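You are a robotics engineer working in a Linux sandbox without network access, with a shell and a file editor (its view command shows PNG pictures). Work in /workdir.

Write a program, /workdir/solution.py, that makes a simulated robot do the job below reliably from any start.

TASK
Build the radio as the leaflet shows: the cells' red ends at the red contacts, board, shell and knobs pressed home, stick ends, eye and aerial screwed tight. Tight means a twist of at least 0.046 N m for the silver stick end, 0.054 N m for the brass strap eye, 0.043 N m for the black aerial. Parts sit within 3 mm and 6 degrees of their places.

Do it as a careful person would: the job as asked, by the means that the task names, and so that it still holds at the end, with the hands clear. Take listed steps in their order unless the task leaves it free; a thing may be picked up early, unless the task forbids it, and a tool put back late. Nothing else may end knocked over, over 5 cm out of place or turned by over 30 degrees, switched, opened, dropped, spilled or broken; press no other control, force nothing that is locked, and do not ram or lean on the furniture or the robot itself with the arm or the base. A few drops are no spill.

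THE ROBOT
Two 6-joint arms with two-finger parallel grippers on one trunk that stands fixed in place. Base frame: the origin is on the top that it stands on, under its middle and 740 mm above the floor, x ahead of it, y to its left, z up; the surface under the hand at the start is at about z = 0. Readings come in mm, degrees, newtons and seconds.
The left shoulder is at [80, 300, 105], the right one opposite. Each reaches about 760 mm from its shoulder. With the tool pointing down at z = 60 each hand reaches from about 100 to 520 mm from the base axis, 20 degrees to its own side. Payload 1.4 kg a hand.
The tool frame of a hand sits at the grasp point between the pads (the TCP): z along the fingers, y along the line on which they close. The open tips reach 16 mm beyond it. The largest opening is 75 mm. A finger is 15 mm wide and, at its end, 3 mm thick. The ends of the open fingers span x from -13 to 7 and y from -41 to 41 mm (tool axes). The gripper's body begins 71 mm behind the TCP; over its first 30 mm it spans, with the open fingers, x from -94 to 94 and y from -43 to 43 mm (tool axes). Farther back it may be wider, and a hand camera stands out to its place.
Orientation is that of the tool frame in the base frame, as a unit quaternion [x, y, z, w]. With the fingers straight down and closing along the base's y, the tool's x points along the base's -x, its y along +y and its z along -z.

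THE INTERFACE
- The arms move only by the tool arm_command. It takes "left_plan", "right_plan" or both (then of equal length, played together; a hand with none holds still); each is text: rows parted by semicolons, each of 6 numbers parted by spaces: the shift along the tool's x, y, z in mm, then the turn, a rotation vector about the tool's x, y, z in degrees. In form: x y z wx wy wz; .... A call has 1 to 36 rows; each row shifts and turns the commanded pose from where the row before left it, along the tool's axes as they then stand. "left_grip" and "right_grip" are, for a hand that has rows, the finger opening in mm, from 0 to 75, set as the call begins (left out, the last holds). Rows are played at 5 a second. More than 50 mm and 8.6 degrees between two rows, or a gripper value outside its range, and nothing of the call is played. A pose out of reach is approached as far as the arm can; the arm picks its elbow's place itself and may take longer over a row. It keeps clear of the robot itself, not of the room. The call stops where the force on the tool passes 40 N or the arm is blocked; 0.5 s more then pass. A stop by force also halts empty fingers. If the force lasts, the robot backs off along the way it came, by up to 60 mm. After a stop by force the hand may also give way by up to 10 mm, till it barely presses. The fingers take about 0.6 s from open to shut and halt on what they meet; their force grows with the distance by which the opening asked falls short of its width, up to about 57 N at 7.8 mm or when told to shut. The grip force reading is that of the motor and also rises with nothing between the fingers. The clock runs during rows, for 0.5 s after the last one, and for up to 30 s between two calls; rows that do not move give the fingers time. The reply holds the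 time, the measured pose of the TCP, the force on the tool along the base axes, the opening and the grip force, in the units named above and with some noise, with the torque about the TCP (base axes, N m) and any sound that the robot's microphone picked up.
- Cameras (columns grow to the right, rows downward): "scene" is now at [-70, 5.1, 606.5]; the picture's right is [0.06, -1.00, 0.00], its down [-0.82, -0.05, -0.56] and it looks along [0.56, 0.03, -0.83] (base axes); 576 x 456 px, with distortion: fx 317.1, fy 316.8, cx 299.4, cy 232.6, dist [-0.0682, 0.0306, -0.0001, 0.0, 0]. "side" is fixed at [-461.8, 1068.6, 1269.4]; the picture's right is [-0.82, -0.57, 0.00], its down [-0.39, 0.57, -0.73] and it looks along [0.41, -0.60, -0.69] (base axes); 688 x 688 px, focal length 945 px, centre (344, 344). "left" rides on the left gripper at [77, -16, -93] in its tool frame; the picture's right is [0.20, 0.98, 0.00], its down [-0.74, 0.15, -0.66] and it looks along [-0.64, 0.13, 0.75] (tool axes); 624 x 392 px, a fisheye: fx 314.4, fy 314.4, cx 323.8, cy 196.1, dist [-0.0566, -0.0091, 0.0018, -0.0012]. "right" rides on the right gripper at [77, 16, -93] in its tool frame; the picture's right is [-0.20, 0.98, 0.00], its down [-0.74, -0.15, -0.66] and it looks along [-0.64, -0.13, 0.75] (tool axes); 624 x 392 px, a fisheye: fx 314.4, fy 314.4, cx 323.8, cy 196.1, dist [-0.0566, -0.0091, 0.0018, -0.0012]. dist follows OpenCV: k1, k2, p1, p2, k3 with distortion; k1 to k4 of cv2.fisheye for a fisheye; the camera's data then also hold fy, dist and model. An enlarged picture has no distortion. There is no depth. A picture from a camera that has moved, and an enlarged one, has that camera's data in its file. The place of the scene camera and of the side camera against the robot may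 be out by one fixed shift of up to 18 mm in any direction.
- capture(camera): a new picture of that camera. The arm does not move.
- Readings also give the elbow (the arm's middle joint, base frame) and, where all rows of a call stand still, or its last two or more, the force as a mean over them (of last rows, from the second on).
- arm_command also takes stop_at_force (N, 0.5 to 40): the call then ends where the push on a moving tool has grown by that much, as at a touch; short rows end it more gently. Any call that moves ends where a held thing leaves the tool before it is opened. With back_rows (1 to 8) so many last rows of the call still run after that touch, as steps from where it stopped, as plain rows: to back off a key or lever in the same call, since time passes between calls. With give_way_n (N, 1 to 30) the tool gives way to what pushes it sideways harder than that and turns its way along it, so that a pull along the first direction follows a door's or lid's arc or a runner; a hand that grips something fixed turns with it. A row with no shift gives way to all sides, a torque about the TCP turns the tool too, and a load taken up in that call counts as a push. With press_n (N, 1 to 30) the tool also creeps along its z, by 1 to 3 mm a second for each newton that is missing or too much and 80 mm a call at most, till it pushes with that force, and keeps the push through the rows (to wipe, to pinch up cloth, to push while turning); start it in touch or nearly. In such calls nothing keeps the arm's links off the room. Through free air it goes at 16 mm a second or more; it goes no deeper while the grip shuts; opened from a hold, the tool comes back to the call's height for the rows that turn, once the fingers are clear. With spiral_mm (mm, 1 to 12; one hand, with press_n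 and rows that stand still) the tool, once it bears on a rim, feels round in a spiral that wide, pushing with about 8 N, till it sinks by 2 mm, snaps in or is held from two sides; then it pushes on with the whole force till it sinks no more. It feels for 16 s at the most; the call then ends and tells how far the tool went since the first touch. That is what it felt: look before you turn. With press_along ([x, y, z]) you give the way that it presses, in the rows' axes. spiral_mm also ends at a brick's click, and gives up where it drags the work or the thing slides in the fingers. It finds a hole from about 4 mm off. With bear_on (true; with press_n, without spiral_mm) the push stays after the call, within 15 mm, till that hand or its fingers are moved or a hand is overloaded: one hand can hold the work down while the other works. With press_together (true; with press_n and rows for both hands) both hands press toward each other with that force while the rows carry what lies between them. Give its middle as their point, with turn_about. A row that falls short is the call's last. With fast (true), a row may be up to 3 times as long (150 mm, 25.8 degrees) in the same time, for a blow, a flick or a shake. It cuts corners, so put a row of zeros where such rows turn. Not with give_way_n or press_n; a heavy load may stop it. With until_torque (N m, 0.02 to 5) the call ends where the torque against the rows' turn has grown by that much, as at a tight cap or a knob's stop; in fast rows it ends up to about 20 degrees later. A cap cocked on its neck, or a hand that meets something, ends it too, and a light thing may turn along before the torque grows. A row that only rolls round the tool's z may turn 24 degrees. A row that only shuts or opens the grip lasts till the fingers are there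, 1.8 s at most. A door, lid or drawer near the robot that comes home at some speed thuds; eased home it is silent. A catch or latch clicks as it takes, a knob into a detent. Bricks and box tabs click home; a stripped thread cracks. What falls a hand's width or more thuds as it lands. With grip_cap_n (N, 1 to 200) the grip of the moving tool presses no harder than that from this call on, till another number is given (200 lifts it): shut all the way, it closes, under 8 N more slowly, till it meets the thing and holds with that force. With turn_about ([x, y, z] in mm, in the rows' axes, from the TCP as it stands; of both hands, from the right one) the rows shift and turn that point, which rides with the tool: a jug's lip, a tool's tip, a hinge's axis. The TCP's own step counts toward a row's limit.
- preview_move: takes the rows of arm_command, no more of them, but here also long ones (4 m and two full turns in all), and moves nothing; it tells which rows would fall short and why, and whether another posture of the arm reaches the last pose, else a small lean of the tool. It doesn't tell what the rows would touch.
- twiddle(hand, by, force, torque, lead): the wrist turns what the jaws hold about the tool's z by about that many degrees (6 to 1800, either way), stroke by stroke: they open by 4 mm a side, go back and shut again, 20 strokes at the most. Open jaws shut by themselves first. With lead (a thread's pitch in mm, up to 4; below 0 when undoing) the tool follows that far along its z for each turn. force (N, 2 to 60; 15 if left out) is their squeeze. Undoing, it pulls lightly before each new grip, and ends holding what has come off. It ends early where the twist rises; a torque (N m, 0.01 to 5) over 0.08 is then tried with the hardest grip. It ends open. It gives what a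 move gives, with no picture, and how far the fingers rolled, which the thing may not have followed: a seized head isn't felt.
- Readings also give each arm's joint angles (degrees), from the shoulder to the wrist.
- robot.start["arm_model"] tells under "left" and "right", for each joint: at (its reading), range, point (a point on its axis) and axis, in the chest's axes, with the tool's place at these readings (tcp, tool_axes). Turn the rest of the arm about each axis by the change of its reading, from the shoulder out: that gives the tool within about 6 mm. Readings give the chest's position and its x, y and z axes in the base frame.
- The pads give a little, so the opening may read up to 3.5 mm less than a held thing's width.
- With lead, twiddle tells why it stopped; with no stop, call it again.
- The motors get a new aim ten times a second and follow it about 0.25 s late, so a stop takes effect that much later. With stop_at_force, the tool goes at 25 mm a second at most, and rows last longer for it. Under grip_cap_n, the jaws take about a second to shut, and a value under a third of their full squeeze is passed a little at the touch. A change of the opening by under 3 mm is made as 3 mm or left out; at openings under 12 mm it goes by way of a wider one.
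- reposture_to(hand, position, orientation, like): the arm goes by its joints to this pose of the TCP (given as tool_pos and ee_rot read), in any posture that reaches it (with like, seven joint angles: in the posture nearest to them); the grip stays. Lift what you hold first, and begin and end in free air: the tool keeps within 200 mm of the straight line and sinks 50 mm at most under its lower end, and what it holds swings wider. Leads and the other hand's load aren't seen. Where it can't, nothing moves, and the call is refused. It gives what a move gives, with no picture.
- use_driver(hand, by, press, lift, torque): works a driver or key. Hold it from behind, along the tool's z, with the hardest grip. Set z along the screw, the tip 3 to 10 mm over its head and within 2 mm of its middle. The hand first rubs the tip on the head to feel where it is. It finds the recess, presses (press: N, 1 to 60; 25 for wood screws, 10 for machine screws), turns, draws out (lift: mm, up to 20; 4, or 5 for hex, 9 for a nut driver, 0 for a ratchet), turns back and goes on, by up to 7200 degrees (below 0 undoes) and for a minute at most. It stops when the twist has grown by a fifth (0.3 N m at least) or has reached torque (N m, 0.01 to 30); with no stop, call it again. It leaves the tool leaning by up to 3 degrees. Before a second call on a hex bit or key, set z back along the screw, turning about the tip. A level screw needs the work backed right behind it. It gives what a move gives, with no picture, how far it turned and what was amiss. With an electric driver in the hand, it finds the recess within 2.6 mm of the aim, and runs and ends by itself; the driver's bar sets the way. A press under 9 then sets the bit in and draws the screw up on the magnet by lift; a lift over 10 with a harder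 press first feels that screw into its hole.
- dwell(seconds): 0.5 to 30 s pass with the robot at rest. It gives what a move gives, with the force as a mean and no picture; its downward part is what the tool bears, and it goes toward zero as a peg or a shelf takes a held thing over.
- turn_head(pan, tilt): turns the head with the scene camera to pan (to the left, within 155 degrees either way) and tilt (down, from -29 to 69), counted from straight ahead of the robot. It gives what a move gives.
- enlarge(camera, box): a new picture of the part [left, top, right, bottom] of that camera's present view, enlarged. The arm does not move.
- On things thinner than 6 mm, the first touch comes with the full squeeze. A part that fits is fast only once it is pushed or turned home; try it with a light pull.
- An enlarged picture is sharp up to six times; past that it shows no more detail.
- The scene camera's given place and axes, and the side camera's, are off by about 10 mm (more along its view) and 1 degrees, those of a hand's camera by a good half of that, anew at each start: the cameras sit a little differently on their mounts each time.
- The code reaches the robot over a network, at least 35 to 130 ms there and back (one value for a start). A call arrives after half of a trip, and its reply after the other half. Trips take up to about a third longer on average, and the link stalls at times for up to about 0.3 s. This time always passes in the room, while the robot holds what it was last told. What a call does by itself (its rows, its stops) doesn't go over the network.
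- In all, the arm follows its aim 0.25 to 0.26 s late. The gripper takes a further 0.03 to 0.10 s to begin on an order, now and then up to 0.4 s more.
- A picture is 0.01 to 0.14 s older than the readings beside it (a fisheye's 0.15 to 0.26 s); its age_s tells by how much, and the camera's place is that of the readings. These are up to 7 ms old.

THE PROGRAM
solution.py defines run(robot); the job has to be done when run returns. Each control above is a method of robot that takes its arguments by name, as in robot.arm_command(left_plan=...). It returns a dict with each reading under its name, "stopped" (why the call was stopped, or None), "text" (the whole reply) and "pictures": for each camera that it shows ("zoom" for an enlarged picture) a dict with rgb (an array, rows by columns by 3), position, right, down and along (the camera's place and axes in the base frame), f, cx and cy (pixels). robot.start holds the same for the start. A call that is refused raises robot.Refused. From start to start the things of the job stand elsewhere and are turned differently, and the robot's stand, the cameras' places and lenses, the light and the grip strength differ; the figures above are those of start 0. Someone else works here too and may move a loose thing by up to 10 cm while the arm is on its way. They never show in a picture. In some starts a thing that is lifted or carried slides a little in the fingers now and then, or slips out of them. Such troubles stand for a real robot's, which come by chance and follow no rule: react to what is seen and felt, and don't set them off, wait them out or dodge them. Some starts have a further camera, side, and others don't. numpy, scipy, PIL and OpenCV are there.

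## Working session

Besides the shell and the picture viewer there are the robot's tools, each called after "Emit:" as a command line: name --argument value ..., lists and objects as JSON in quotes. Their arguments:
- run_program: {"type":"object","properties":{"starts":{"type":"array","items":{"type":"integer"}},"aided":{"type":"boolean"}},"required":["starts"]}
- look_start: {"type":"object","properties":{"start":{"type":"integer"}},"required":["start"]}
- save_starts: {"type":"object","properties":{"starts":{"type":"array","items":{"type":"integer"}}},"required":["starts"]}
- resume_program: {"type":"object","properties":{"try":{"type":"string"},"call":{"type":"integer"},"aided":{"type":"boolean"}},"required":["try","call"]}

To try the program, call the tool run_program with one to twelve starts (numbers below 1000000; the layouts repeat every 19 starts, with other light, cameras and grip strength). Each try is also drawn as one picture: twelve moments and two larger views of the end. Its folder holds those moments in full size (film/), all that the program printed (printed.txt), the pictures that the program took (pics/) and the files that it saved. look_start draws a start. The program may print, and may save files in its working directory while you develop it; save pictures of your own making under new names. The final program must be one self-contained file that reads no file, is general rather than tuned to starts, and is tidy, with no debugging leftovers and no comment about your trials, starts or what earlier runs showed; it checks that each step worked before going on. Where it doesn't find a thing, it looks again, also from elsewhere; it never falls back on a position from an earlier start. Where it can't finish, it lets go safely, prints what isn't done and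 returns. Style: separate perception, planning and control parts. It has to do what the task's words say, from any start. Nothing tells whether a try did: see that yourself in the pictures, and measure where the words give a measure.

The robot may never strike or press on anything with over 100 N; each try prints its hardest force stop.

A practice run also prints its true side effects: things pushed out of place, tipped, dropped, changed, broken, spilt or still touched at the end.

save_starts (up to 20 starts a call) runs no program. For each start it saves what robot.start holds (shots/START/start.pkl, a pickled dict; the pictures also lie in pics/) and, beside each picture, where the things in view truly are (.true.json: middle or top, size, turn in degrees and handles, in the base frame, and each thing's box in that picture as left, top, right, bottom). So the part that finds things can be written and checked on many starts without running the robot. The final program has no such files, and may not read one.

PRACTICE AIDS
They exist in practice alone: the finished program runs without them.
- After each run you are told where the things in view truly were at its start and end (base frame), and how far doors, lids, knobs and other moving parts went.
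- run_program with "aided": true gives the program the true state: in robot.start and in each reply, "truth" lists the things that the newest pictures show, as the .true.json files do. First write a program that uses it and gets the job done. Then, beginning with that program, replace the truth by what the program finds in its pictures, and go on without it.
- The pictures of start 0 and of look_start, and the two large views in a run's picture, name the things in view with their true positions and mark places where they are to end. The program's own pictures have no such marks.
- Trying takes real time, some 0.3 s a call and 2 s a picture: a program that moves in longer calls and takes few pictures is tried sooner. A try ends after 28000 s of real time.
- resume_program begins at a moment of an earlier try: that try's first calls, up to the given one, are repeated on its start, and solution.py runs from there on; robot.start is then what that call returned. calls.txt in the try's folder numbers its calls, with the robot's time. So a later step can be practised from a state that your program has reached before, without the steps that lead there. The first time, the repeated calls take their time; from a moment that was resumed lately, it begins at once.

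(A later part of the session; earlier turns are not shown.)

Emit:
run_program --starts '[95,98,100,101,102,103,104,105,107,109,112,113]' --aided true

```text
start 95: the program ran to its end; ended at 1959 s after 1080 calls; force stops 0; side effects: none; picture: runs/025_start95/film.png
truly, at the start (base frame, mm): yellow cell middle [173.0, -56.0, 17.0], turned 21.0 degrees; yellow cell middle [249.0, -104.0, 17.0], turned 87.0 degrees; black display middle [157.0, -147.0, 22.0], turned -92.0 degrees; purple radio module middle [260.0, -326.0, 30.0], turned -84.0 degrees; red gimbal middle [453.0, 170.0, 32.0], turned 61.0 degrees; orange switch middle [159.0, -356.0, 8.0], turned -31.0 degrees; blue gimbal middle [418.0, -317.0, 32.0], turned 173.0 degrees; orange switch middle [221.0, -184.0, 32.0], turned -15.0 degrees; green main board middle [271.0, -179.0, 15.0], turned 95.0 degrees; white front shell middle [306.0, 365.0, 21.0], turned 139.0 degrees; silver stick end middle [353.0, -224.0, 14.0], turned -101.0 degrees; black knob middle [159.0, 158.0, 16.0], turned 176.0 degrees; silver stick end middle [370.0, -308.0, 14.0], turned -109.0 degrees; black knob middle [255.0, 225.0, 16.0], turned -90.0 degrees; brass strap eye middle [310.0, 225.0, 21.0], turned -90.0 degrees; black aerial middle [405.0, -60.0, 48.0], turned -90.0 degrees
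truly, at the end (base frame, mm): yellow cell middle [205.0, 133.0, 22.0], turned -90.0 degrees; yellow cell middle [205.0, 48.0, 22.0], turned -91.0 degrees; black display middle [232.0, 91.0, 26.0], turned -90.0 degrees; purple radio module middle [321.0, 91.0, 34.0], turned 91.0 degrees; red gimbal middle [270.0, 145.0, 36.0], turned -179.0 degrees; orange switch middle [321.0, 18.0, 36.0], turned -89.0 degrees; blue gimbal middle [269.0, 37.0, 36.0], turned -179.0 degrees; orange switch middle [321.0, 164.0, 36.0], turned 90.0 degrees; green main board middle [280.0, 91.0, 24.0], turned -90.0 degrees; white front shell middle [266.0, 91.0, 33.0], turned -90.0 degrees; silver stick end middle [269.0, 37.0, 60.0], turned 7.0 degrees; black knob middle [320.0, 46.0, 54.0], turned 53.0 degrees; silver stick end middle [270.0, 145.0, 60.0], turned -61.0 degrees; black knob middle [321.0, 134.0, 54.0], turned 151.0 degrees; brass strap eye middle [255.0, 91.0, 58.0], turned -132.0 degrees; black aerial middle [321.0, 91.0, 87.0], turned -85.0 degrees
496 switch 1 the hand does not come to rest over the switch
536 switch 1 the switch is not where it was
The radio is built.
real 4414 cpu 319

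start 98: the program ran to its end; ended at 1995 s after 1200 calls; force stops 0; side effects: none; picture: runs/025_start98/film.png
truly, at the start (base frame, mm): yellow cell middle [200.0, 40.0, 17.0], turned -90.0 degrees; yellow cell middle [250.0, 40.0, 17.0], turned -90.0 degrees; black display middle [172.0, -44.0, 22.0], turned 47.0 degrees; purple radio module middle [167.0, -166.0, 30.0], turned -36.0 degrees; red gimbal middle [391.0, 91.0, 32.0], turned 101.0 degrees; orange switch middle [297.0, -34.0, 32.0], turned -150.0 degrees; blue gimbal middle [394.0, -186.0, 32.0], turned 54.0 degrees; orange switch middle [170.0, -262.0, 10.0], turned -9.0 degrees; green main board middle [250.0, -32.0, 15.0], turned -108.0 degrees; white front shell middle [336.0, 537.0, 21.0], turned -89.0 degrees; silver stick end middle [390.0, -99.0, 14.0], turned 70.0 degrees; black knob middle [159.0, 329.0, 16.0], turned -117.0 degrees; silver stick end middle [305.0, -244.0, 6.0], turned -50.0 degrees; black knob middle [255.0, 325.0, 16.0], turned -90.0 degrees; brass strap eye middle [377.0, 337.0, 16.0], turned -10.0 degrees; black aerial middle [405.0, 40.0, 48.0], turned -90.0 degrees
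truly, at the end (base frame, mm): yellow cell middle [204.0, 231.0, 22.0], turned -90.0 degrees; yellow cell middle [205.0, 148.0, 22.0], turned -90.0 degrees; black display middle [232.0, 190.0, 26.0], turned -90.0 degrees; purple radio module middle [320.0, 191.0, 34.0], turned -88.0 degrees; red gimbal middle [269.0, 244.0, 36.0], turned -178.0 degrees; orange switch middle [321.0, 263.0, 36.0], turned -90.0 degrees; blue gimbal middle [270.0, 136.0, 36.0], turned -178.0 degrees; orange switch middle [322.0, 118.0, 36.0], turned 91.0 degrees; green main board middle [279.0, 190.0, 24.0], turned -90.0 degrees; white front shell middle [265.0, 190.0, 33.0], turned -90.0 degrees; silver stick end middle [269.0, 244.0, 60.0], turned 154.0 degrees; black knob middle [321.0, 147.0, 54.0], turned -176.0 degrees; silver stick end middle [270.0, 136.0, 60.0], turned -153.0 degrees; black knob middle [320.0, 235.0, 54.0], turned 151.0 degrees; brass strap eye middle [254.0, 190.0, 58.0], turned -175.0 degrees; black aerial middle [320.0, 191.0, 87.0], turned -133.0 degrees
616 front shell 0 the front shell does not come to rest over its seat
659 front shell 0 the front shell has shifted too far in the fingers
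The radio is built.
real 4477 cpu 281

start 100: the program ran to its end; ended at 1709 s after 955 calls; force stops 0; side effects: none; picture: runs/025_start100/film.png
truly, at the start (base frame, mm): yellow cell middle [160.0, -69.0, 17.0], turned 168.0 degrees; yellow cell middle [250.0, -60.0, 17.0], turned -90.0 degrees; black display middle [397.0, -189.0, 22.0], turned 94.0 degrees; purple radio module middle [305.0, -300.0, 30.0], turned 18.0 degrees; red gimbal middle [438.0, 116.0, 32.0], turned -29.0 degrees; orange switch middle [208.0, -316.0, 32.0], turned -3.0 degrees; blue gimbal middle [139.0, -232.0, 29.0], turned 141.0 degrees; orange switch middle [326.0, -149.0, 32.0], turned 54.0 degrees; green main board middle [260.0, -186.0, 15.0], turned 119.0 degrees; white front shell middle [301.0, 451.0, 21.0], turned 29.0 degrees; silver stick end middle [343.0, -229.0, 14.0], turned 122.0 degrees; black knob middle [143.0, 235.0, 8.0], turned -88.0 degrees; silver stick end middle [375.0, -257.0, 14.0], turned -81.0 degrees; black knob middle [255.0, 225.0, 16.0], turned -90.0 degrees; brass strap eye middle [357.0, 273.0, 16.0], turned -127.0 degrees; black aerial middle [405.0, -60.0, 48.0], turned -90.0 degrees
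truly, at the end (base frame, mm): yellow cell middle [205.0, 48.0, 22.0], turned -90.0 degrees; yellow cell middle [205.0, 133.0, 22.0], turned -90.0 degrees; black display middle [232.0, 90.0, 26.0], turned -90.0 degrees; purple radio module middle [321.0, 91.0, 34.0], turned 91.0 degrees; red gimbal middle [270.0, 145.0, 36.0], turned 91.0 degrees; orange switch middle [322.0, 17.0, 36.0], turned 90.0 degrees; blue gimbal middle [270.0, 37.0, 36.0], turned 1.0 degrees; orange switch middle [322.0, 164.0, 36.0], turned -90.0 degrees; green main board middle [280.0, 91.0, 24.0], turned -90.0 degrees; white front shell middle [266.0, 91.0, 33.0], turned -90.0 degrees; silver stick end middle [270.0, 37.0, 60.0], turned 17.0 degrees; black knob middle [321.0, 47.0, 54.0], turned -28.0 degrees; silver stick end middle [270.0, 145.0, 60.0], turned -73.0 degrees; black knob middle [321.0, 135.0, 54.0], turned 150.0 degrees; brass strap eye middle [255.0, 91.0, 58.0], turned 105.0 degrees; black aerial middle [321.0, 91.0, 87.0], turned -105.0 degrees
The radio is built.
real 3709 cpu 217

start 101: the program ran to its end; ended at 527 s after 342 calls; force stops 0; side effects: none; picture: runs/025_start101/film.png
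truly, at the start (base frame, mm): yellow cell middle [65.0, -14.0, 9.0], turned 99.0 degrees; yellow cell middle [250.0, -60.0, 17.0], turned -90.0 degrees; black display middle [392.0, -217.0, 22.0], turned 69.0 degrees; purple radio module middle [142.0, -108.0, 27.0], turned -11.0 degrees; red gimbal middle [425.0, 57.0, 32.0], turned -98.0 degrees; orange switch middle [216.0, -300.0, 32.0], turned 176.0 degrees; blue gimbal middle [410.0, -306.0, 32.0], turned -19.0 degrees; orange switch middle [349.0, -292.0, 32.0], turned -159.0 degrees; green main board middle [224.0, -143.0, 15.0], turned -48.0 degrees; white front shell middle [264.0, 350.0, 21.0], turned 87.0 degrees; silver stick end middle [319.0, -205.0, 14.0], turned 85.0 degrees; black knob middle [137.0, 256.0, 8.0], turned -94.0 degrees; silver stick end middle [297.0, -261.0, 14.0], turned 130.0 degrees; black knob middle [196.0, 227.0, 16.0], turned 130.0 degrees; brass strap eye middle [310.0, 225.0, 21.0], turned -90.0 degrees; black aerial middle [405.0, -60.0, 48.0], turned -90.0 degrees
truly, at the end (base frame, mm): yellow cell middle [65.0, -14.0, 9.0], turned 99.0 degrees; yellow cell middle [205.0, 132.0, 22.0], turned -90.0 degrees; black display middle [392.0, -217.0, 22.0], turned 69.0 degrees; purple radio module middle [142.0, -108.0, 27.0], turned -11.0 degrees; red gimbal middle [425.0, 57.0, 32.0], turned -98.0 degrees; orange switch middle [216.0, -300.0, 32.0], turned 176.0 degrees; blue gimbal middle [410.0, -306.0, 32.0], turned -19.0 degrees; orange switch middle [349.0, -292.0, 32.0], turned -159.0 degrees; green main board middle [279.0, 90.0, 24.0], turned -90.0 degrees; white front shell middle [264.0, 350.0, 21.0], turned 87.0 degrees; silver stick end middle [318.0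, -204.0, 14.0], turned 101.0 degrees; black knob middle [137.0, 256.0, 8.0], turned -94.0 degrees; silver stick end middle [297.0, -260.0, 14.0], turned 123.0 degrees; black knob middle [196.0, 227.0, 16.0], turned 130.0 degrees; brass strap eye middle [310.0, 225.0, 21.0], turned -90.0 degrees; black aerial middle [405.0, -60.0, 48.0], turned -90.0 degrees
171 cell 1 no hand can get the cell to its seat
188 cell 1 no hand can get the cell to its seat
205 cell 1 no hand can get the cell to its seat
222 cell 1 no hand can get the cell to its seat
239 cell 1 no hand can get the cell to its seat
256 cell 1 no hand can get the cell to its seat
273 cell 1 no hand can get the cell to its seat
290 cell 1 no hand can get the cell to its seat
307 cell 1 no hand can get the cell to its seat
324 cell 1 no hand can get the cell to its seat
341 cell 1 no hand can get the cell to its seat
Giving up: no hand can get the cell to its seat.
Not built in: cell, radio module, display, red gimbal, blue gimbal, switch, switch, front shell, strap eye, knob, knob, stick end, stick end, aerial.
real 1483 cpu 214

start 102: the program ran to its end; ended at 1296 s after 772 calls; force stops 0; side effects: none; picture: runs/025_start102/film.png
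truly, at the start (base frame, mm): yellow cell middle [250.0, -110.0, 17.0], turned -90.0 degrees; yellow cell middle [270.0, -96.0, 17.0], turned 89.0 degrees; black display middle [466.0, -349.0, 22.0], turned 158.0 degrees; purple radio module middle [483.0, -184.0, 30.0], turned 179.0 degrees; red gimbal middle [442.0, 88.0, 32.0], turned -50.0 degrees; orange switch middle [237.0, -357.0, 32.0], turned -180.0 degrees; blue gimbal middle [418.0, -234.0, 32.0], turned -134.0 degrees; orange switch middle [173.0, -273.0, 8.0], turned 159.0 degrees; green main board middle [288.0, -204.0, 15.0], turned -173.0 degrees; white front shell middle [268.0, 391.0, 21.0], turned 54.0 degrees; silver stick end middle [409.0, -298.0, 14.0], turned 179.0 degrees; black knob middle [196.0, 171.0, 8.0], turned -31.0 degrees; silver stick end middle [335.0, -363.0, 14.0], turned -103.0 degrees; black knob middle [284.0, 175.0, 16.0], turned 135.0 degrees; brass strap eye middle [330.0, 152.0, 16.0], turned -2.0 degrees; black aerial middle [455.0, -110.0, 48.0], turned -90.0 degrees
truly, at the end (base frame, mm): yellow cell middle [256.0, 84.0, 22.0], turned -91.0 degrees; yellow cell middle [254.0, -1.0, 22.0], turned -91.0 degrees; black display middle [282.0, 41.0, 26.0], turned -91.0 degrees; purple radio module middle [370.0, 39.0, 34.0], turned -91.0 degrees; red gimbal middle [320.0, 94.0, 36.0], turned -91.0 degrees; orange switch middle [372.0, 112.0, 36.0], turned -91.0 degrees; blue gimbal middle [318.0, -14.0, 36.0], turned -91.0 degrees; orange switch middle [370.0, -34.0, 36.0], turned -91.0 degrees; green main board middle [329.0, 40.0, 24.0], turned -90.0 degrees; white front shell middle [315.0, 40.0, 33.0], turned -91.0 degrees; silver stick end middle [172.0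, -55.0, 10.0], turned -109.0 degrees; black knob middle [369.0, -5.0, 54.0], turned 29.0 degrees; silver stick end middle [335.0, -363.0, 14.0], turned -103.0 degrees; black knob middle [371.0, 83.0, 54.0], turned 15.0 degrees; brass strap eye middle [304.0, 40.0, 58.0], turned -24.0 degrees; black aerial middle [455.0, -110.0, 48.0], turned -90.0 degrees
278 display 0 the display is not where it was
751 stick end 0 the right arm stopped short: out of reach
Giving up: the right arm stopped short: out of reach.
Not built in: stick end, stick end, aerial.
real 2744 cpu 236

start 103: the program ran to its end; ended at 1821 s after 1007 calls; force stops 0; side effects: none; picture: runs/025_start103/film.png
truly, at the start (base frame, mm): yellow cell middle [217.0, -20.0, 17.0], turned -110.0 degrees; yellow cell middle [300.0, -10.0, 17.0], turned -90.0 degrees; black display middle [458.0, -93.0, 22.0], turned -101.0 degrees; purple radio module middle [336.0, -276.0, 30.0], turned 179.0 degrees; red gimbal middle [504.0, 156.0, 32.0], turned 24.0 degrees; orange switch middle [469.0, -214.0, 32.0], turned -4.0 degrees; blue gimbal middle [250.0, -197.0, 32.0], turned 112.0 degrees; orange switch middle [212.0, -115.0, 32.0], turned -155.0 degrees; green main board middle [283.0, -99.0, 15.0], turned 50.0 degrees; white front shell middle [325.0, 504.0, 21.0], turned -76.0 degrees; silver stick end middle [381.0, -194.0, 14.0], turned 161.0 degrees; black knob middle [268.0, 328.0, 16.0], turned 162.0 degrees; silver stick end middle [388.0, -259.0, 14.0], turned -91.0 degrees; black knob middle [305.0, 275.0, 16.0], turned -90.0 degrees; brass strap eye middle [394.0, 303.0, 16.0], turned 115.0 degrees; black aerial middle [455.0, -10.0, 48.0], turned -90.0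 degrees
truly, at the end (base frame, mm): yellow cell middle [255.0, 183.0, 22.0], turned -90.0 degrees; black display middle [283.0, 141.0, 26.0], turned -90.0 degrees; purple radio module middle [371.0, 141.0, 34.0], turned -89.0 degrees; red gimbal middle [320.0, 195.0, 36.0], turned 91.0 degrees; orange switch middle [372.0, 68.0, 36.0], turned 88.0 degrees; blue gimbal middle [320.0, 87.0, 36.0], turned -179.0 degrees; orange switch middle [372.0, 214.0, 36.0], turned -90.0 degrees; green main board middle [330.0, 141.0, 24.0], turned -90.0 degrees; white front shell middle [316.0, 141.0, 33.0], turned -90.0 degrees; silver stick end middle [320.0, 195.0, 60.0], turned 111.0 degrees; black knob middle [371.0, 185.0, 54.0], turned 87.0 degrees; silver stick end middle [320.0, 87.0, 60.0], turned -95.0 degrees; black knob middle [371.0, 97.0, 54.0], turned -90.0 degrees; brass strap eye middle [305.0, 141.0, 58.0], turned -30.0 degrees; black aerial middle [371.0, 141.0, 87.0], turned -41.0 degrees
229 radio module 0 the radio module is not where it was
The radio is built.
real 3805 cpu 235

start 104: the program ran to its end; ended at 2451 s after 1582 calls; force stops 0; side effects: none; picture: runs/025_start104/film.png
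truly, at the start (base frame, mm): yellow cell middle [250.0, 40.0, 17.0], turned -90.0 degrees; yellow cell middle [300.0, 40.0, 17.0], turned -90.0 degrees; black display middle [421.0, -41.0, 22.0], turned -71.0 degrees; purple radio module middle [267.0, -224.0, 30.0], turned -42.0 degrees; red gimbal middle [495.0, 146.0, 32.0], turned 14.0 degrees; orange switch middle [350.0, -196.0, 32.0], turned 77.0 degrees; blue gimbal middle [490.0, -100.0, 32.0], turned 50.0 degrees; orange switch middle [424.0, -121.0, 32.0], turned -17.0 degrees; green main board middle [310.0, -35.0, 15.0], turned 68.0 degrees; white front shell middle [310.0, 553.0, 21.0], turned 66.0 degrees; silver stick end middle [345.0, -134.0, 14.0], turned 144.0 degrees; black knob middle [233.0, 353.0, 16.0], turned 4.0 degrees; silver stick end middle [329.0, -245.0, 6.0], turned -91.0 degrees; black knob middle [305.0, 366.0, 16.0], turned 176.0 degrees; brass strap eye middle [355.0, 347.0, 16.0], turned 38.0 degrees; black aerial middle [455.0, 40.0, 48.0], turned -90.0 degrees
truly, at the end (base frame, mm): yellow cell middle [257.0, 233.0, 22.0], turned -90.0 degrees; yellow cell middle [257.0, 149.0, 22.0], turned -90.0 degrees; black display middle [284.0, 191.0, 26.0], turned -90.0 degrees; purple radio module middle [372.0, 191.0, 34.0], turned 91.0 degrees; red gimbal middle [321.0, 245.0, 36.0], turned 91.0 degrees; orange switch middle [373.0, 263.0, 36.0], turned -90.0 degrees; blue gimbal middle [321.0, 137.0, 36.0], turned 91.0 degrees; orange switch middle [373.0, 117.0, 36.0], turned 90.0 degrees; green main board middle [331.0, 191.0, 24.0], turned -90.0 degrees; white front shell middle [317.0, 191.0, 33.0], turned -90.0 degrees; silver stick end middle [321.0, 245.0,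 60.0], turned 157.0 degrees; black knob middle [372.0, 235.0, 54.0], turned -103.0 degrees; silver stick end middle [321.0, 137.0, 60.0], turned 6.0 degrees; black knob middle [372.0, 147.0, 54.0], turned -153.0 degrees; brass strap eye middle [306.0, 191.0, 58.0], turned -143.0 degrees; black aerial middle [372.0, 191.0, 87.0], turned -71.0 degrees
391 blue gimbal 0 the right arm stopped short: out of reach
722 front shell 0 the front shell does not come to rest over its seat
815 front shell 0 the front shell does not come to rest over its seat
859 front shell 0 the front shell has shifted too far in the fingers
1245 knob 0 the knob does not go into its guides
The radio is built.
real 5672 cpu 297

start 105: the program ran to its end; ended at 1809 s after 1034 calls; force stops 0; side effects: none; picture: runs/025_start105/film.png
truly, at the start (base frame, mm): yellow cell middle [203.0, -4.0, 17.0], turned 175.0 degrees; yellow cell middle [300.0, -10.0, 17.0], turned -90.0 degrees; black display middle [214.0, -81.0, 22.0], turned -61.0 degrees; purple radio module middle [244.0, -176.0, 30.0], turned 12.0 degrees; red gimbal middle [493.0, 146.0, 32.0], turned -17.0 degrees; orange switch middle [298.0, -156.0, 32.0], turned -58.0 degrees; blue gimbal middle [463.0, -90.0, 32.0], turned -127.0 degrees; orange switch middle [200.0, -304.0, 8.0], turned -160.0 degrees; green main board middle [316.0, -101.0, 15.0], turned 92.0 degrees; white front shell middle [365.0, 455.0, 21.0], turned 92.0 degrees; silver stick end middle [422.0, -194.0, 14.0], turned -153.0 degrees; black knob middle [260.0, 261.0, 16.0], turned 43.0 degrees; silver stick end middle [346.0, -247.0, 14.0], turned 147.0 degrees; black knob middle [305.0, 275.0, 16.0], turned -90.0 degrees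; brass strap eye middle [406.0, 307.0, 16.0], turned -82.0 degrees; black aerial middle [455.0, -10.0, 48.0], turned -90.0 degrees
truly, at the end (base frame, mm): yellow cell middle [254.0, 98.0, 22.0], turned -90.0 degrees; yellow cell middle [255.0, 183.0, 22.0], turned -90.0 degrees; black display middle [282.0, 140.0, 26.0], turned -90.0 degrees; purple radio module middle [370.0, 140.0, 34.0], turned 91.0 degrees; red gimbal middle [319.0, 194.0, 36.0], turned 1.0 degrees; orange switch middle [371.0, 213.0, 36.0], turned -90.0 degrees; blue gimbal middle [319.0, 86.0, 36.0], turned -89.0 degrees; orange switch middle [370.0, 67.0, 36.0], turned -90.0 degrees; green main board middle [329.0, 140.0, 24.0], turned -90.0 degrees; white front shell middle [315.0, 140.0, 33.0], turned -90.0 degrees; silver stick end middle [319.0, 86.0, 60.0], turned 164.0 degrees; black knob middle [370.0, 96.0, 54.0], turned 12.0 degrees; silver stick end middle [319.0, 194.0, 60.0], turned -46.0 degrees; black knob middle [370.0, 184.0, 54.0], turned 151.0 degrees; brass strap eye middle [304.0, 141.0, 58.0], turned 8.0 degrees; black aerial middle [370.0, 140.0, 87.0], turned -70.0 degrees
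336 blue gimbal 0 the blue gimbal is not where it was
The radio is built.
real 3859 cpu 238

start 107: the program ran to its end; ended at 2164 s after 1343 calls; force stops 0; side effects: none; picture: runs/025_start107/film.png
truly, at the start (base frame, mm): yellow cell middle [200.0, -60.0, 17.0], turned -90.0 degrees; yellow cell middle [250.0, -60.0, 17.0], turned -90.0 degrees; black display middle [235.0, -325.0, 22.0], turned -64.0 degrees; purple radio module middle [156.0, -42.0, 30.0], turned -81.0 degrees; red gimbal middle [446.0, -19.0, 32.0], turned -179.0 degrees; orange switch middle [485.0, -149.0, 10.0], turned 109.0 degrees; blue gimbal middle [415.0, -289.0, 32.0], turned 111.0 degrees; orange switch middle [340.0, -170.0, 32.0], turned 65.0 degrees; green main board middle [260.0, -160.0, 15.0], turned -90.0 degrees; white front shell middle [267.0, 447.0, 21.0], turned -109.0 degrees; silver stick end middle [330.0, -220.0, 18.0], turned -90.0 degrees; black knob middle [132.0, 270.0, 8.0], turned -93.0 degrees; silver stick end middle [310.0, -265.0, 14.0], turned -22.0 degrees; black knob middle [229.0, 307.0, 16.0], turned -62.0 degrees; brass strap eye middle [298.0, 250.0, 16.0], turned -156.0 degrees; black aerial middle [405.0, -60.0, 48.0], turned -90.0 degrees
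truly, at the end (base frame, mm): yellow cell middle [204.0, 48.0, 22.0], turned -90.0 degrees; yellow cell middle [205.0, 133.0, 22.0], turned -90.0 degrees; black display middle [232.0, 90.0, 26.0], turned -91.0 degrees; purple radio module middle [320.0, 90.0, 34.0], turned -89.0 degrees; red gimbal middle [269.0, 144.0, 36.0], turned -89.0 degrees; orange switch middle [320.0, 17.0, 36.0], turned -91.0 degrees; blue gimbal middle [268.0, 36.0, 36.0], turned -179.0 degrees; orange switch middle [321.0, 163.0, 36.0], turned 90.0 degrees; green main board middle [279.0, 90.0, 24.0], turned -91.0 degrees; white front shell middle [265.0, 90.0, 33.0], turned -90.0 degrees; silver stick end middle [269.0, 144.0, 60.0], turned 18.0 degrees; black knob middle [320.0, 46.0, 54.0], turned 102.0 degrees; silver stick end middle [268.0, 36.0, 60.0], turned -16.0 degrees; black knob middle [320.0, 134.0, 54.0], turned -137.0 degrees; brass strap eye middle [254.0, 90.0, 58.0], turned -87.0 degrees; black aerial middle [320.0, 90.0, 87.0], turned -73.0 degrees
558 front shell 0 the front shell does not come to rest over its seat
1282 aerial 0 the aerial does not go into its guides
The radio is built.
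real 4773 cpu 308

start 109: the program ran to its end; ended at 2245 s after 1334 calls; force stops 0; side effects: none; picture: runs/025_start109/film.png
truly, at the start (base frame, mm): yellow cell middle [161.0, 16.0, 9.0], turned 38.0 degrees; yellow cell middle [300.0, -10.0, 17.0], turned -90.0 degrees; black display middle [238.0, -92.0, 22.0], turned 91.0 degrees; purple radio module middle [193.0, -209.0, 27.0], turned -122.0 degrees; red gimbal middle [435.0, 122.0, 32.0], turned 176.0 degrees; orange switch middle [550.0, -137.0, 8.0], turned 42.0 degrees; blue gimbal middle [324.0, -223.0, 32.0], turned 111.0 degrees; orange switch middle [227.0, -261.0, 32.0], turned -34.0 degrees; green main board middle [286.0, -125.0, 15.0], turned -64.0 degrees; white front shell middle [388.0, 415.0, 21.0], turned -34.0 degrees; silver stick end middle [415.0, -180.0, 14.0], turned -170.0 degrees; black knob middle [216.0, 299.0, 16.0], turned 155.0 degrees; silver stick end middle [440.0, -277.0, 14.0], turned -53.0 degrees; black knob middle [305.0, 275.0, 16.0], turned -90.0 degrees; brass strap eye middle [429.0, 225.0, 16.0], turned 167.0 degrees; black aerial middle [455.0, -10.0, 48.0], turned -90.0 degrees
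truly, at the end (base frame, mm): yellow cell middle [256.0, 98.0, 22.0], turned -90.0 degrees; yellow cell middle [256.0, 182.0, 22.0], turned -90.0 degrees; black display middle [283.0, 140.0, 26.0], turned -90.0 degrees; purple radio module middle [371.0, 141.0, 34.0], turned -89.0 degrees; red gimbal middle [320.0, 195.0, 36.0], turned -179.0 degrees; orange switch middle [373.0, 67.0, 36.0], turned 90.0 degrees; blue gimbal middle [320.0, 87.0, 36.0], turned -179.0 degrees; orange switch middle [373.0, 213.0, 36.0], turned -90.0 degrees; green main board middle [330.0, 141.0, 24.0], turned -90.0 degrees; white front shell middle [316.0, 141.0, 33.0], turned -90.0 degrees; silver stick end middle [320.0, 195.0, 60.0], turned 77.0 degrees; black knob middle [371.0, 185.0, 54.0], turned 50.0 degrees; silver stick end middle [320.0, 87.0, 60.0], turned 146.0 degrees; black knob middle [371.0, 97.0, 54.0], turned 136.0 degrees; brass strap eye middle [305.0, 141.0, 58.0], turned 19.0 degrees; black aerial middle [371.0, 141.0, 87.0], turned -74.0 degrees
402 switch 1 no hand can get the switch to its seat
443 switch 1 the switch is not where it was
690 front shell 0 the front shell does not come to rest over its seat
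1044 stick end 0 the stick end is not on its thread
The radio is built.
real 5133 cpu 383

start 112: the program ran to its end; ended at 2044 s after 1222 calls; force stops 0; side effects: none; picture: runs/025_start112/film.png
truly, at the start (base frame, mm): yellow cell middle [226.0, 0.0, 17.0], turned -166.0 degrees; yellow cell middle [300.0, -10.0, 17.0], turned -90.0 degrees; black display middle [215.0, -261.0, 22.0], turned 100.0 degrees; purple radio module middle [444.0, -138.0, 30.0], turned 91.0 degrees; red gimbal middle [475.0, 114.0, 32.0], turned 86.0 degrees; orange switch middle [391.0, -252.0, 32.0], turned -4.0 degrees; blue gimbal middle [463.0, -202.0, 32.0], turned -28.0 degrees; orange switch middle [213.0, -145.0, 32.0], turned -99.0 degrees; green main board middle [310.0, -110.0, 15.0], turned -90.0 degrees; white front shell middle [298.0, 432.0, 21.0], turned -125.0 degrees; silver stick end middle [352.0, -140.0, 14.0], turned -164.0 degrees; black knob middle [245.0, 265.0, 16.0], turned 19.0 degrees; silver stick end middle [406.0, -294.0, 10.0], turned -102.0 degrees; black knob middle [288.0, 270.0, 16.0], turned 58.0 degrees; brass strap eye middle [360.0, 275.0, 21.0], turned -90.0 degrees; black aerial middle [455.0, -10.0, 48.0], turned -90.0 degrees
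truly, at the end (base frame, mm): yellow cell middle [256.0, 99.0, 22.0], turned -90.0 degrees; yellow cell middle [256.0, 183.0, 22.0], turned -90.0 degrees; black display middle [282.0, 140.0, 26.0], turned -90.0 degrees; purple radio module middle [371.0, 141.0, 34.0], turned 91.0 degrees; red gimbal middle [320.0, 195.0, 36.0], turned 1.0 degrees; orange switch middle [371.0, 67.0, 36.0], turned 89.0 degrees; blue gimbal middle [320.0, 87.0, 36.0], turned 91.0 degrees; orange switch middle [372.0, 214.0, 36.0], turned 90.0 degrees; green main board middle [330.0, 141.0, 24.0], turned -91.0 degrees; white front shell middle [316.0, 141.0, 33.0], turned -90.0 degrees; silver stick end middle [320.0, 195.0, 60.0], turned -56.0 degrees; black knob middle [371.0, 96.0, 54.0], turned -12.0 degrees; silver stick end middle [320.0, 87.0, 60.0], turned -36.0 degrees; black knob middle [371.0, 184.0, 54.0], turned -63.0 degrees; brass strap eye middle [305.0, 141.0, 58.0], turned -132.0 degrees; black aerial middle [371.0, 141.0, 87.0], turned -90.0 degrees
333 display 0 the display does not come to rest over its seat
483 switch 0 the switch has shifted too far in the fingers
The radio is built.
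real 4479 cpu 285

start 113: the program ran to its end; ended at 1958 s after 1106 calls; force stops 0; side effects: none; picture: runs/025_start113/film.png
truly, at the start (base frame, mm): yellow cell middle [169.0, -43.0, 17.0], turned -33.0 degrees; yellow cell middle [250.0, -60.0, 17.0], turned -90.0 degrees; black display middle [212.0, -259.0, 22.0], turned 23.0 degrees; purple radio module middle [351.0, -309.0, 30.0], turned -22.0 degrees; red gimbal middle [391.0, 39.0, 32.0], turned 150.0 degrees; orange switch middle [158.0, -111.0, 32.0], turned -106.0 degrees; blue gimbal middle [425.0, -182.0, 32.0], turned -172.0 degrees; orange switch middle [126.0, -289.0, 10.0], turned 105.0 degrees; green main board middle [260.0, -160.0, 15.0], turned -90.0 degrees; white front shell middle [301.0, 364.0, 21.0], turned 145.0 degrees; silver stick end middle [367.0, -187.0, 14.0], turned 150.0 degrees; black knob middle [136.0, 184.0, 8.0], turned -86.0 degrees; silver stick end middle [326.0, -229.0, 14.0], turned -113.0 degrees; black knob middle [254.0, 211.0, 16.0], turned 79.0 degrees; brass strap eye middle [371.0, 183.0, 16.0], turned -15.0 degrees; black aerial middle [405.0, -60.0, 48.0], turned -90.0 degrees
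truly, at the end (base frame, mm): yellow cell middle [205.0, 133.0, 22.0], turned -90.0 degrees; yellow cell middle [205.0, 49.0, 22.0], turned -90.0 degrees; black display middle [232.0, 91.0, 26.0], turned -90.0 degrees; purple radio module middle [320.0, 90.0, 34.0], turned 91.0 degrees; red gimbal middle [269.0, 144.0, 36.0], turned 91.0 degrees; orange switch middle [322.0, 163.0, 36.0], turned -90.0 degrees; blue gimbal middle [269.0, 36.0, 36.0], turned 91.0 degrees; orange switch middle [321.0, 17.0, 36.0], turned 89.0 degrees; green main board middle [279.0, 90.0, 24.0], turned -90.0 degrees; white front shell middle [265.0, 90.0, 33.0], turned -90.0 degrees; silver stick end middle [269.0, 144.0, 60.0], turned 113.0 degrees; black knob middle [320.0, 46.0, 54.0], turned 6.0 degrees; silver stick end middle [269.0, 36.0, 60.0], turned -29.0 degrees; black knob middle [320.0, 134.0, 54.0], turned -72.0 degrees; brass strap eye middle [254.0, 90.0, 58.0], turned 72.0 degrees; black aerial middle [320.0, 90.0, 87.0], turned -85.0 degrees
826 stick end 0 the stick end is not on its thread
The radio is built.
real 4327 cpu 251
```

```bash
cd /workdir; cat tmp/v2.out | cut -c1-330; cat dev/tr.sh; W=210 dev/tr.sh 025_start102 735 775 all | head -90
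```

```text
0 legs 21 36s: boar r0:9|cell l90:2|cell r90:18 r90|modu r15:9|disp r0:3|gimb l0:4|gimb r0:4|swit l15:16|swit r114m:50 l52 l0|shel l0:4|eye l0:6|knob l0:1|knob r0:6|end r52:33 l0|end r52:33 l0|aeri l15:18
1 legs 22 30s: boar l15:19 l0|cell l90:2|cell l90:2|modu r0:18 l0|disp l0:17 l0|gimb l0:4|gimb r15:11|swit l15:15|swit r15:11|shel l0:2|eye l45:31 l0|knob l0:1|knob l0:8|end l52:32 l0|end r52:33 l0|aeri l15:18
2 legs 22 26s: boar r0:18 l0|cell l90:2|cell r90:19 l90|modu r15:14|disp r15:12|gimb l0:4|gimb r0:7|swit l0:4|swit l15:11|shel l0:2|eye l45:34 l0|knob l0:1|knob l0:5|end r52:33 l0|end r90:48 l52 l0|aeri l0:11
3 legs 26 51s: boar l0:11|cell l90:2|cell l90:2|modu l15:9|disp l0:17 l0|gimb l0:7|gimb r15:11|swit l0:4|swit r108:48 l45 l0|shel l0:6|eye l45:34 l0|knob l0:1|knob l72:42 r45 l0|end r90:47 l52 l0|end r90m:62 l52 l0|aeri l0:10
4 legs 25 29s: boar r0:18 l0|cell l90:2|cell r90:2|modu r15:9|disp r0:18 l0|gimb r30:23 l0|gimb r0:4|swit r0:22 l0|swit r0:5|shel l0:2|eye l90:43 l45 l0|knob l0:2|knob l0:5|end r52:34 l0|end r52:39 r0|aeri r0:27 l0
5 legs 24 44s: boar r0:9|cell l90:2|cell r90:2|modu r15:9|disp r0:3|gimb l0:7|gimb r45:31 r0|swit r0:19 l0|swit r0:8|shel l0:2|eye l45:28 l0|knob l0:1|knob l108:49 l45 l0|end r52:33 l0|end r90m:58 r52 l0|aeri l15:18
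6 legs 23 43s: boar l0:4|cell l90:2|cell l90m:55 r90|modu l0:4|disp r0:3|gimb l0:5|gimb r0:4|swit r0:19 l0|swit r0:8|shel l0:2|eye l0:6|knob l0:1|knob l114m:64 l45 l0|end r52:38 l0|end r90m:57 r52 l0|aeri l15:18
7 legs 28 80s: boar r0:18 l0|cell l90m:28 l90|cell r90:18 l90|modu r15:11|disp r0:3|gimb l0:5|gimb r0:4|swit r0:22 l0|swit r108:47 r52 r0|shel l0:2|eye l90:44 l45 l0|knob l0:2|knob l0:13|end r52:39 l0|end r90:50 r52 r0|aeri r0:27 l0
8 legs 24 47s: boar r0:18 l0|cell l90:2|cell l90:2|modu r0:18 l0|disp r15:18 l0|gimb l15:11|gimb r15:11|swit l0:4|swit r15:11|shel l0:3|eye l90:43 r45 l0|knob l0:1|knob l0:4|end r52:33 l0|end r90:49 l52 l0|aeri l15:20
9 legs 26 70s: boar r0:18 l0|cell l90:2|cell l90:2|modu r0:18 l0|disp r0:17 l0|gimb l15:12|gimb r15:14|swit r0:18 l0|swit r0:18 l0|shel l0:2|eye l90:44 r45 l0|knob l0:1|knob l0:3|end r52:37 l0|end r90m:57 r52 l0|aeri l0:11
10 legs 25 64s: boar r0:18 l0|cell l90:2|cell r90:17 l90|modu l15:14|disp l0:2|gimb l30:23 l0|gimb r15:11|swit l15:12|swit r90:41 r45 l0|shel l0:2|eye l52:29 l0|knob l0:1|knob l0:4|end r52:33 l0|end r90:48 l52 l0|aeri l15:18
11 legs 24 52s: boar l0:4|cell l90:2|cell l90:2|modu r0:18 l0|disp l15:12|gimb l15:11|gimb r15:15|swit l15:11|swit r0:18 l0|shel l0:2|eye l72:46 r45 l0|knob l0:1|knob l0:3|end r90:48 l52 l0|end r90:51 l52 l0|aeri l0:11
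12 legs 24 58s: boar l15:20 l0|cell l90:2|cell l90:5|modu l0:3|disp r0:3|gimb r15:14|gimb r0:4|swit r0:19 l0|swit r108:42 l52 l0|shel l0:17 l0|eye l45:29 l0|knob l0:1|knob NONE|end r0:22 l0|end r90:49 r52 l0|aeri l15:18
13 legs 26 64s: boar r0:21 l0|cell l90:3|cell l90:3|modu r0:18 l0|disp l15:11|gimb l15:11|gimb r15:11|swit r0:18 l0|swit r90:41 l45 l0|shel l0:2|eye l90:43 r45 l0|knob l0:1|knob l0:4|end r52:33 l0|end r90:48 l52 l0|aeri l15:18
14 legs 25 64s: boar r0:19 l0|cell l90:2|cell l90:3|modu r0:21 l0|disp l0:3|gimb l0:5|gimb r15:11|swit r0:18 l0|swit r108:42 l52 l0|shel l0:2|eye l52:29 l0|knob l0:1|knob l0:4|end l52:32 l0|end r90:48 l52 l0|aeri l15:18
15 legs 23 48s: boar r0:19 l0|cell l90:2|cell l90:9|modu l45:26 l0|disp r0:17 l0|gimb l0:5|gimb r15:11|swit l0:4|swit l0:4|shel l0:5|eye l90:43 l45 l0|knob l0:1|knob l0:3|end r52:33 l0|end r52:37 l0|aeri l0:10
16 legs 23 40s: boar l0:5|cell l90:2|cell l90:2|modu r0:19 l0|disp r15:13|gimb l24m:34 l0|gimb r15:12|swit r0:18 l0|swit r15:11|shel l0:2|eye l45:30 l0|knob l0:1|knob l12m:29 l0|end l52:32 l0|end r52:37 l0|aeri l15:18
17 legs 22 31s: boar r0:19 l0|cell l90:2|cell l90:3|modu r0:18 l0|disp r15:12|gimb l0:5|gimb r15:11|swit l15:11|swit r15:11|shel l0:17 l0|eye l0:6|knob l0:2|knob l0:4|end r52:32 l0|end r135:58 r52 l0|aeri l15:18
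18 legs 27 53s: boar r0:18 l0|cell l90:2|cell r90:2|modu r15:9|disp r0:3|gimb l0:4|gimb r0:4|swit l0:8|swit r125m:71 l52 l0|shel l0:17 l0|eye l108:46 l52 l0|knob l0:2|knob l90:43 l45 l0|end r52:33 l0|end r90m:58 r52 l0|aeri l15:18
#!/bin/bash
# tr.sh RUNDIR FROM TO [all]
awk -v a=$2 -v b=$3 '{n=substr($0,2,4)+0} n>=a && n<=b' runs/$1/trace.txt | sed -E 's/ ?\|? ?stops so far: [0-9]+, the hardest at [0-9]+ N//; s/\(the readings are from after the stop\); the commanded pose is now the measured one//g; s/\| stopped in row.*//' | grep -v "\] *park$" | { if [ -z "$4" ]; then grep -v " \. . arm_com [0-9]*  \[[^]]*\] F \[[^]]*\] w [0-9.]* [-0-9.]* *$" | grep -v "{'[a-z]*_grip': [0-9.]*} \[[^]]*\] F \[[^]]*\] w [0-9.]* [-0-9.]* *$"; else cat; fi; } | sed 's/np.float64//; s/array//; s/  */ /g' | cut -c1-${W:-230}
[ 735 1218.0] . l arm_com 6 [367.64 0.29 107.79] F [-1.8, 2.5, -1.6] w 21.8 0.1 
[ 735 1218.0] STEP stick end 0
[ 735 1218.0] leg right slant 90 last False cost 54.0 take [ 336. -359. 26.] put [ 340. -228. 26.] q [-11. 19. 106. 58. 93. -3.]
[ 735 1218.0] leg right slant 52 last False cost 52.0 take [ 407. -280. 27.] put [ 255. -179. 33.] q [ 15. 30. 92. 73. 129. 104.]
[ 735 1218.0] line_up stick end 0
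[ 735 1218.0] leg right slant 52 last False cost 52.0 take [ 407. -280. 27.] put [ 255. -179. 33.] q [ 15. 30. 92. 73. 129. 104.]
[ 736 1232.4] . l arm_com 30 [342.96 359.9 429.89] F [-0.4, 1.9, 1.2] w 21.8 0.0 
[ 737 1236.6] . r arm_com 17 {'right_grip': 36.0} [ 407.73 -250.2 62.57] F [-0.4, -0.1, 0.2] w 36.3 0.0 
[ 738 1236.6] saw stick end 0.84 [ 407.1 -295.6 14.2] up [1. 0. 0.] vs truth [-1. -2.9 0.2]
[ 738 1236.6] leg right slant 52 last False cost 32.2 take [ 407. -307. 27.] put [165. -59. 25.] q [-21. 38. 94. 67. 58. 60.]
[ 739 1244.7] . r arm_com 18 {'right_grip': 36.0} [ 405.98 -335.87 62.95] F [-0.2, -0.4, 0.6] w 36.3 0.0 
[ 740 1244.7] saw stick end 0.72 [ 407.4 -291.5 14.1] up [ 1. -0. -0.] vs truth [-0.7 1.2 0.1]
[ 740 1244.7] leg right slant 52 last False cost 27.3 take [ 407. -303. 27.] put [165. -59. 25.] q [-20. 38. 94. 67. 57. 60.]
[ 740 1244.7] take stick end
[ 741 1249.9] . r arm_com 4 {'right_grip': 22.0} [ 407.26 -323.02 50.21] F [1.1, -0.5, 1.3] w 22.2 0.0 
[ 742 1252.3] . r arm_com 9 {'stop_at_force': 15} [ 406.99 -302.59 26.41] F [1.9, -1.4, 0.9] w 22.2 0.1 
[ 743 1253.5] . r arm_com 1 {'grip_cap_n': 45.0, 'right_grip': 0.0} [ 407.45 -302.52 26.96] F [0.0, -1.3, -0.3] w 10.9 40.8 
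[ 744 1253.5] held stick end 0.77 moved [-2.2 0.45 -1.76] [ 0.06 -0.03 -0. ] vs truth [-0.5 -0.2 0.6]
[ 745 1255.3] . r arm_com 4 [ 407.44 -302.41 46.8 ] F [0.6, 0.9, -1.9] w 10.9 40.3 
[ 745 1255.3] set_down 0
[ 746 1265.7] . r arm_com 33 [163.88 -59.38 45.65] F [0.1, -0.7, 1.2] w 10.9 40.2 
[ 747 1265.7] held stick end 0.61 moved [ 0.1 -0.01 0.11] [0.04 0. 0. ] vs truth [ 1.2 -0.2 -0.7]
[ 748 1267.4] . r arm_com 4 [164.63 -59.74 29.93] F [0.0, -0.4, 1.9] w 10.9 40.6 
[ 749 1268.8] . r arm_com 4 {'stop_at_force': 15} [164.86 -59.46 21.98] F [-0.8, 0.2, 2.6] w 10.9 40.4 
[ 750 1270.1] . r arm_com 1 {'right_grip': 17.0} [164.17 -59.98 21.07] F [-0.7, -1.5, -0.4] w 16.8 0.2 
[ 751 1271.1] . r arm_com 6 [160.29 -67.26 35.36] F [0.7, 0.8, -1.9] w 16.8 0.0 right hand out of reach, approached as far as the arm can: row 2 (row 2: the arm would meet the robot's body; short by 12.0 mm and
[ 751 1271.1] SETBACK set_down the right arm stopped short: out of reach
[ 751 1271.1] FAILED stick end the right arm stopped short: out of reach
[ 751 1271.1] recover 0
[ 752 1272.2] . r arm_com 1 {'right_grip': 21.8} [160.18 -67.17 35.58] F [1.0, 0.2, -1.4] w 21.8 0.0 
[ 753 1273.1] . r arm_com 6 [160.07 -67.15 35.54] F [0.7, -0.3, -2.0] w 21.8 0.1 right hand out of reach, approached as far as the arm can: row 1 (row 1: the arm would meet the robot's body; short by 15.0 mm an
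[ 753 1273.1] SETBACK recover the right arm stopped short: out of reach
[ 753 1273.1] recover 0
[ 754 1273.9] . r arm_com 1 {'right_grip': 26.8} [160.4 -67.26 35.89] F [0.6, -0.3, -1.3] w 26.9 0.1 
[ 755 1274.7] . r arm_com 6 [160.4 -67.26 35.89] F [-0.1, 1.3, -1.1] w 26.9 0.0 right hand out of reach, approached as far as the arm can: row 1 (row 1: the arm would meet the robot's body; short by 15.0 mm and
[ 755 1274.7] SETBACK recover the right arm stopped short: out of reach
[ 755 1274.7] recover 0
[ 756 1275.7] . r arm_com 1 {'right_grip': 31.9} [160.24 -66.95 36.25] F [1.2, 1.2, 0.8] w 32.0 0.1 
[ 757 1276.5] . r arm_com 6 [160.24 -66.96 36.25] F [0.6, 2.1, 1.8] w 32.0 0.1 right hand out of reach, approached as far as the arm can: row 1 (row 1: the arm would meet the robot's body; short by 15.0 mm and 
[ 757 1276.5] SETBACK recover the right arm stopped short: out of reach
[ 757 1276.5] recover 0
[ 758 1277.5] . r arm_com 1 {'right_grip': 37.0} [159.92 -66.76 36.23] F [0.3, 0.9, 0.1] w 37.1 0.1 
[ 759 1278.4] . r arm_com 6 [159.92 -66.76 36.23] F [1.9, 0.6, 0.1] w 37.1 0.1 right hand out of reach, approached as far as the arm can: row 1 (row 1: the arm would meet the robot's body; short by 15.0 mm and 
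[ 759 1278.4] SETBACK recover the right arm stopped short: out of reach
[ 759 1278.4] recover 0
[ 760 1279.2] . r arm_com 1 {'right_grip': 42.1} [159.72 -66.77 36.16] F [1.0, 0.4, 1.5] w 41.7 0.0 
[ 761 1280.0] . r arm_com 6 [159.72 -66.77 36.16] F [0.7, -0.1, 0.9] w 41.7 0.1 right hand out of reach, approached as far as the arm can: row 1 (row 1: the arm would meet the robot's body; short by 15.0 mm and
[ 761 1280.0] SETBACK recover the right arm stopped short: out of reach
[ 761 1280.0] recover 0
[ 762 1281.0] . r arm_com 1 {'right_grip': 46.7} [160.58 -67.24 36.1 ] F [0.7, 2.1, 0.6] w 46.8 0.0 
[ 763 1281.9] . r arm_com 6 [160.48 -67.14 36.09] F [1.4, 0.8, 0.5] w 46.8 0.1 right hand out of reach, approached as far as the arm can: row 1 (row 1: the arm would meet the robot's body; short by 15.0 mm and 
[ 763 1281.9] SETBACK recover the right arm stopped short: out of reach
[ 763 1281.9] recover 0
[ 764 1282.9] . r arm_com 1 {'right_grip': 51.8} [160.38 -67.13 35.66] F [-2.3, -0.4, 1.0] w 51.9 0.1 
[ 765 1283.7] . r arm_com 6 [160.38 -67.13 35.66] F [-0.2, -0.2, 0.7] w 51.9 0.0 right hand out of reach, approached as far as the arm can: row 1 (row 1: the arm would meet the robot's body; short by 14.0 mm an
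[ 765 1283.7] SETBACK recover the right arm stopped short: out of reach
[ 765 1283.7] recover 0
[ 766 1284.5] . r arm_com 1 {'right_grip': 56.9} [160.14 -67.04 36.05] F [-0.8, -0.8, 0.0] w 56.9 0.1 
[ 767 1285.3] . r arm_com 6 [160.25 -67.05 35.95] F [-0.6, -0.3, 0.2] w 56.9 0.0 right hand out of reach, approached as far as the arm can: row 1 (row 1: the arm would meet the robot's body; short by 15.0 mm an
[ 767 1285.3] SETBACK recover the right arm stopped short: out of reach
[ 767 1285.3] recover 0
[ 768 1286.3] . r arm_com 1 {'right_grip': 61.9} [159.93 -66.95 35.94] F [0.7, 0.4, 0.3] w 62.0 0.2 
[ 769 1287.2] . r arm_com 6 [159.93 -66.95 35.94] F [0.9, 0.3, 1.1] w 62.0 0.1 right hand out of reach, approached as far as the arm can: row 1 (row 1: the arm would meet the robot's body; short by 15.0 mm and 
[ 769 1287.2] SETBACK recover the right arm stopped short: out of reach
[ 769 1287.2] recover 0
[ 770 1288.0] . r arm_com 1 {'right_grip': 67.0} [159.93 -66.87 36.17] F [0.8, -0.5, 0.9] w 67.1 0.0 
[ 771 1288.8] . r arm_com 6 [159.93 -66.87 36.17] F [0.4, 0.6, 1.1] w 67.1 0.1 right hand out of reach, approached as far as the arm can: row 1 (row 1: the arm would meet the robot's body; short by 15.0 mm and 
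[ 771 1288.8] SETBACK recover the right arm stopped short: out of reach
[ 771 1288.8] stand_clear
[ 772 1295.5] . r arm_com 30 [ 328.6 -249.18 458.61] F [-0.4, -0.5, -1.7] w 67.1 0.1 
[ 772 1295.5] stand_clear
[ 772 1295.5] stand_clear
```

```bash
cd /workdir; grep -E "^\[ 75[13] " runs/025_start102/trace.txt | head -3 | cut -c1-700; ls runs/025_start102; head -c 600 runs/025_start102/calls.txt; grep -E "^75[01]" runs/025_start102/calls.txt | cut -c1-400; grep -h "out of reach" runs/025_start*/trace.txt | grep -v SETBACK | grep -v FAILED| cut -c1-420 | grep -v "\[ 7[56]" | head
```

```text
[ 751 1271.1]   . r arm_com 6  [160.29 -67.26  35.36] F [0.7, 0.8, -1.9] w 16.8 0.0  right hand out of reach, approached as far as the arm can: row 2 (row 2: the arm would meet the robot's body; short by 12.0 mm and 0.0 degrees)
[ 751 1271.1]  SETBACK set_down the right arm stopped short: out of reach
[ 751 1271.1] FAILED stick end the right arm stopped short: out of reach
cal.pkl
calls.txt
film
film.png
keep
look
pics
printed.txt
solution.py
start.pkl
state
trace.txt
1 5.5 s arm_command
2 10.7 s arm_command
3 10.8 s enlarge
4 13.8 s enlarge
5 14.4 s enlarge
6 14.6 s enlarge
7 14.7 s enlarge
8 14.8 s enlarge
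9 14.9 s enlarge
10 15.0 s enlarge
11 15.1 s enlarge
12 15.2 s enlarge
13 15.4 s enlarge
14 15.5 s enlarge
15 15.6 s enlarge
16 15.7 s enlarge
17 15.8 s enlarge
18 16.0 s enlarge
19 16.1 s enlarge
20 17.6 s enlarge
21 23.0 s arm_command
22 24.2 s arm_command
23 25.0 s arm_command
24 25.1 s enlarge
25 26.3 s arm_command
26 27.1 s arm_command
27 27.2 s enlarge
28 30.4 s arm_command
29 30.5 s enlarge
30 38.3 s arm_command
31 38.4 s enlarge
32 46.6 s arm_co750 1270.1 s arm_command
751 1271.1 s arm_command
[ 771 1288.8]   . r arm_com 6  [159.93 -66.87  36.17] F [0.4, 0.6, 1.1] w 67.1 0.1  right hand out of reach, approached as far as the arm can: row 1 (row 1: the arm would meet the robot's body; short by 15.0 mm and 0.0 degrees)
```

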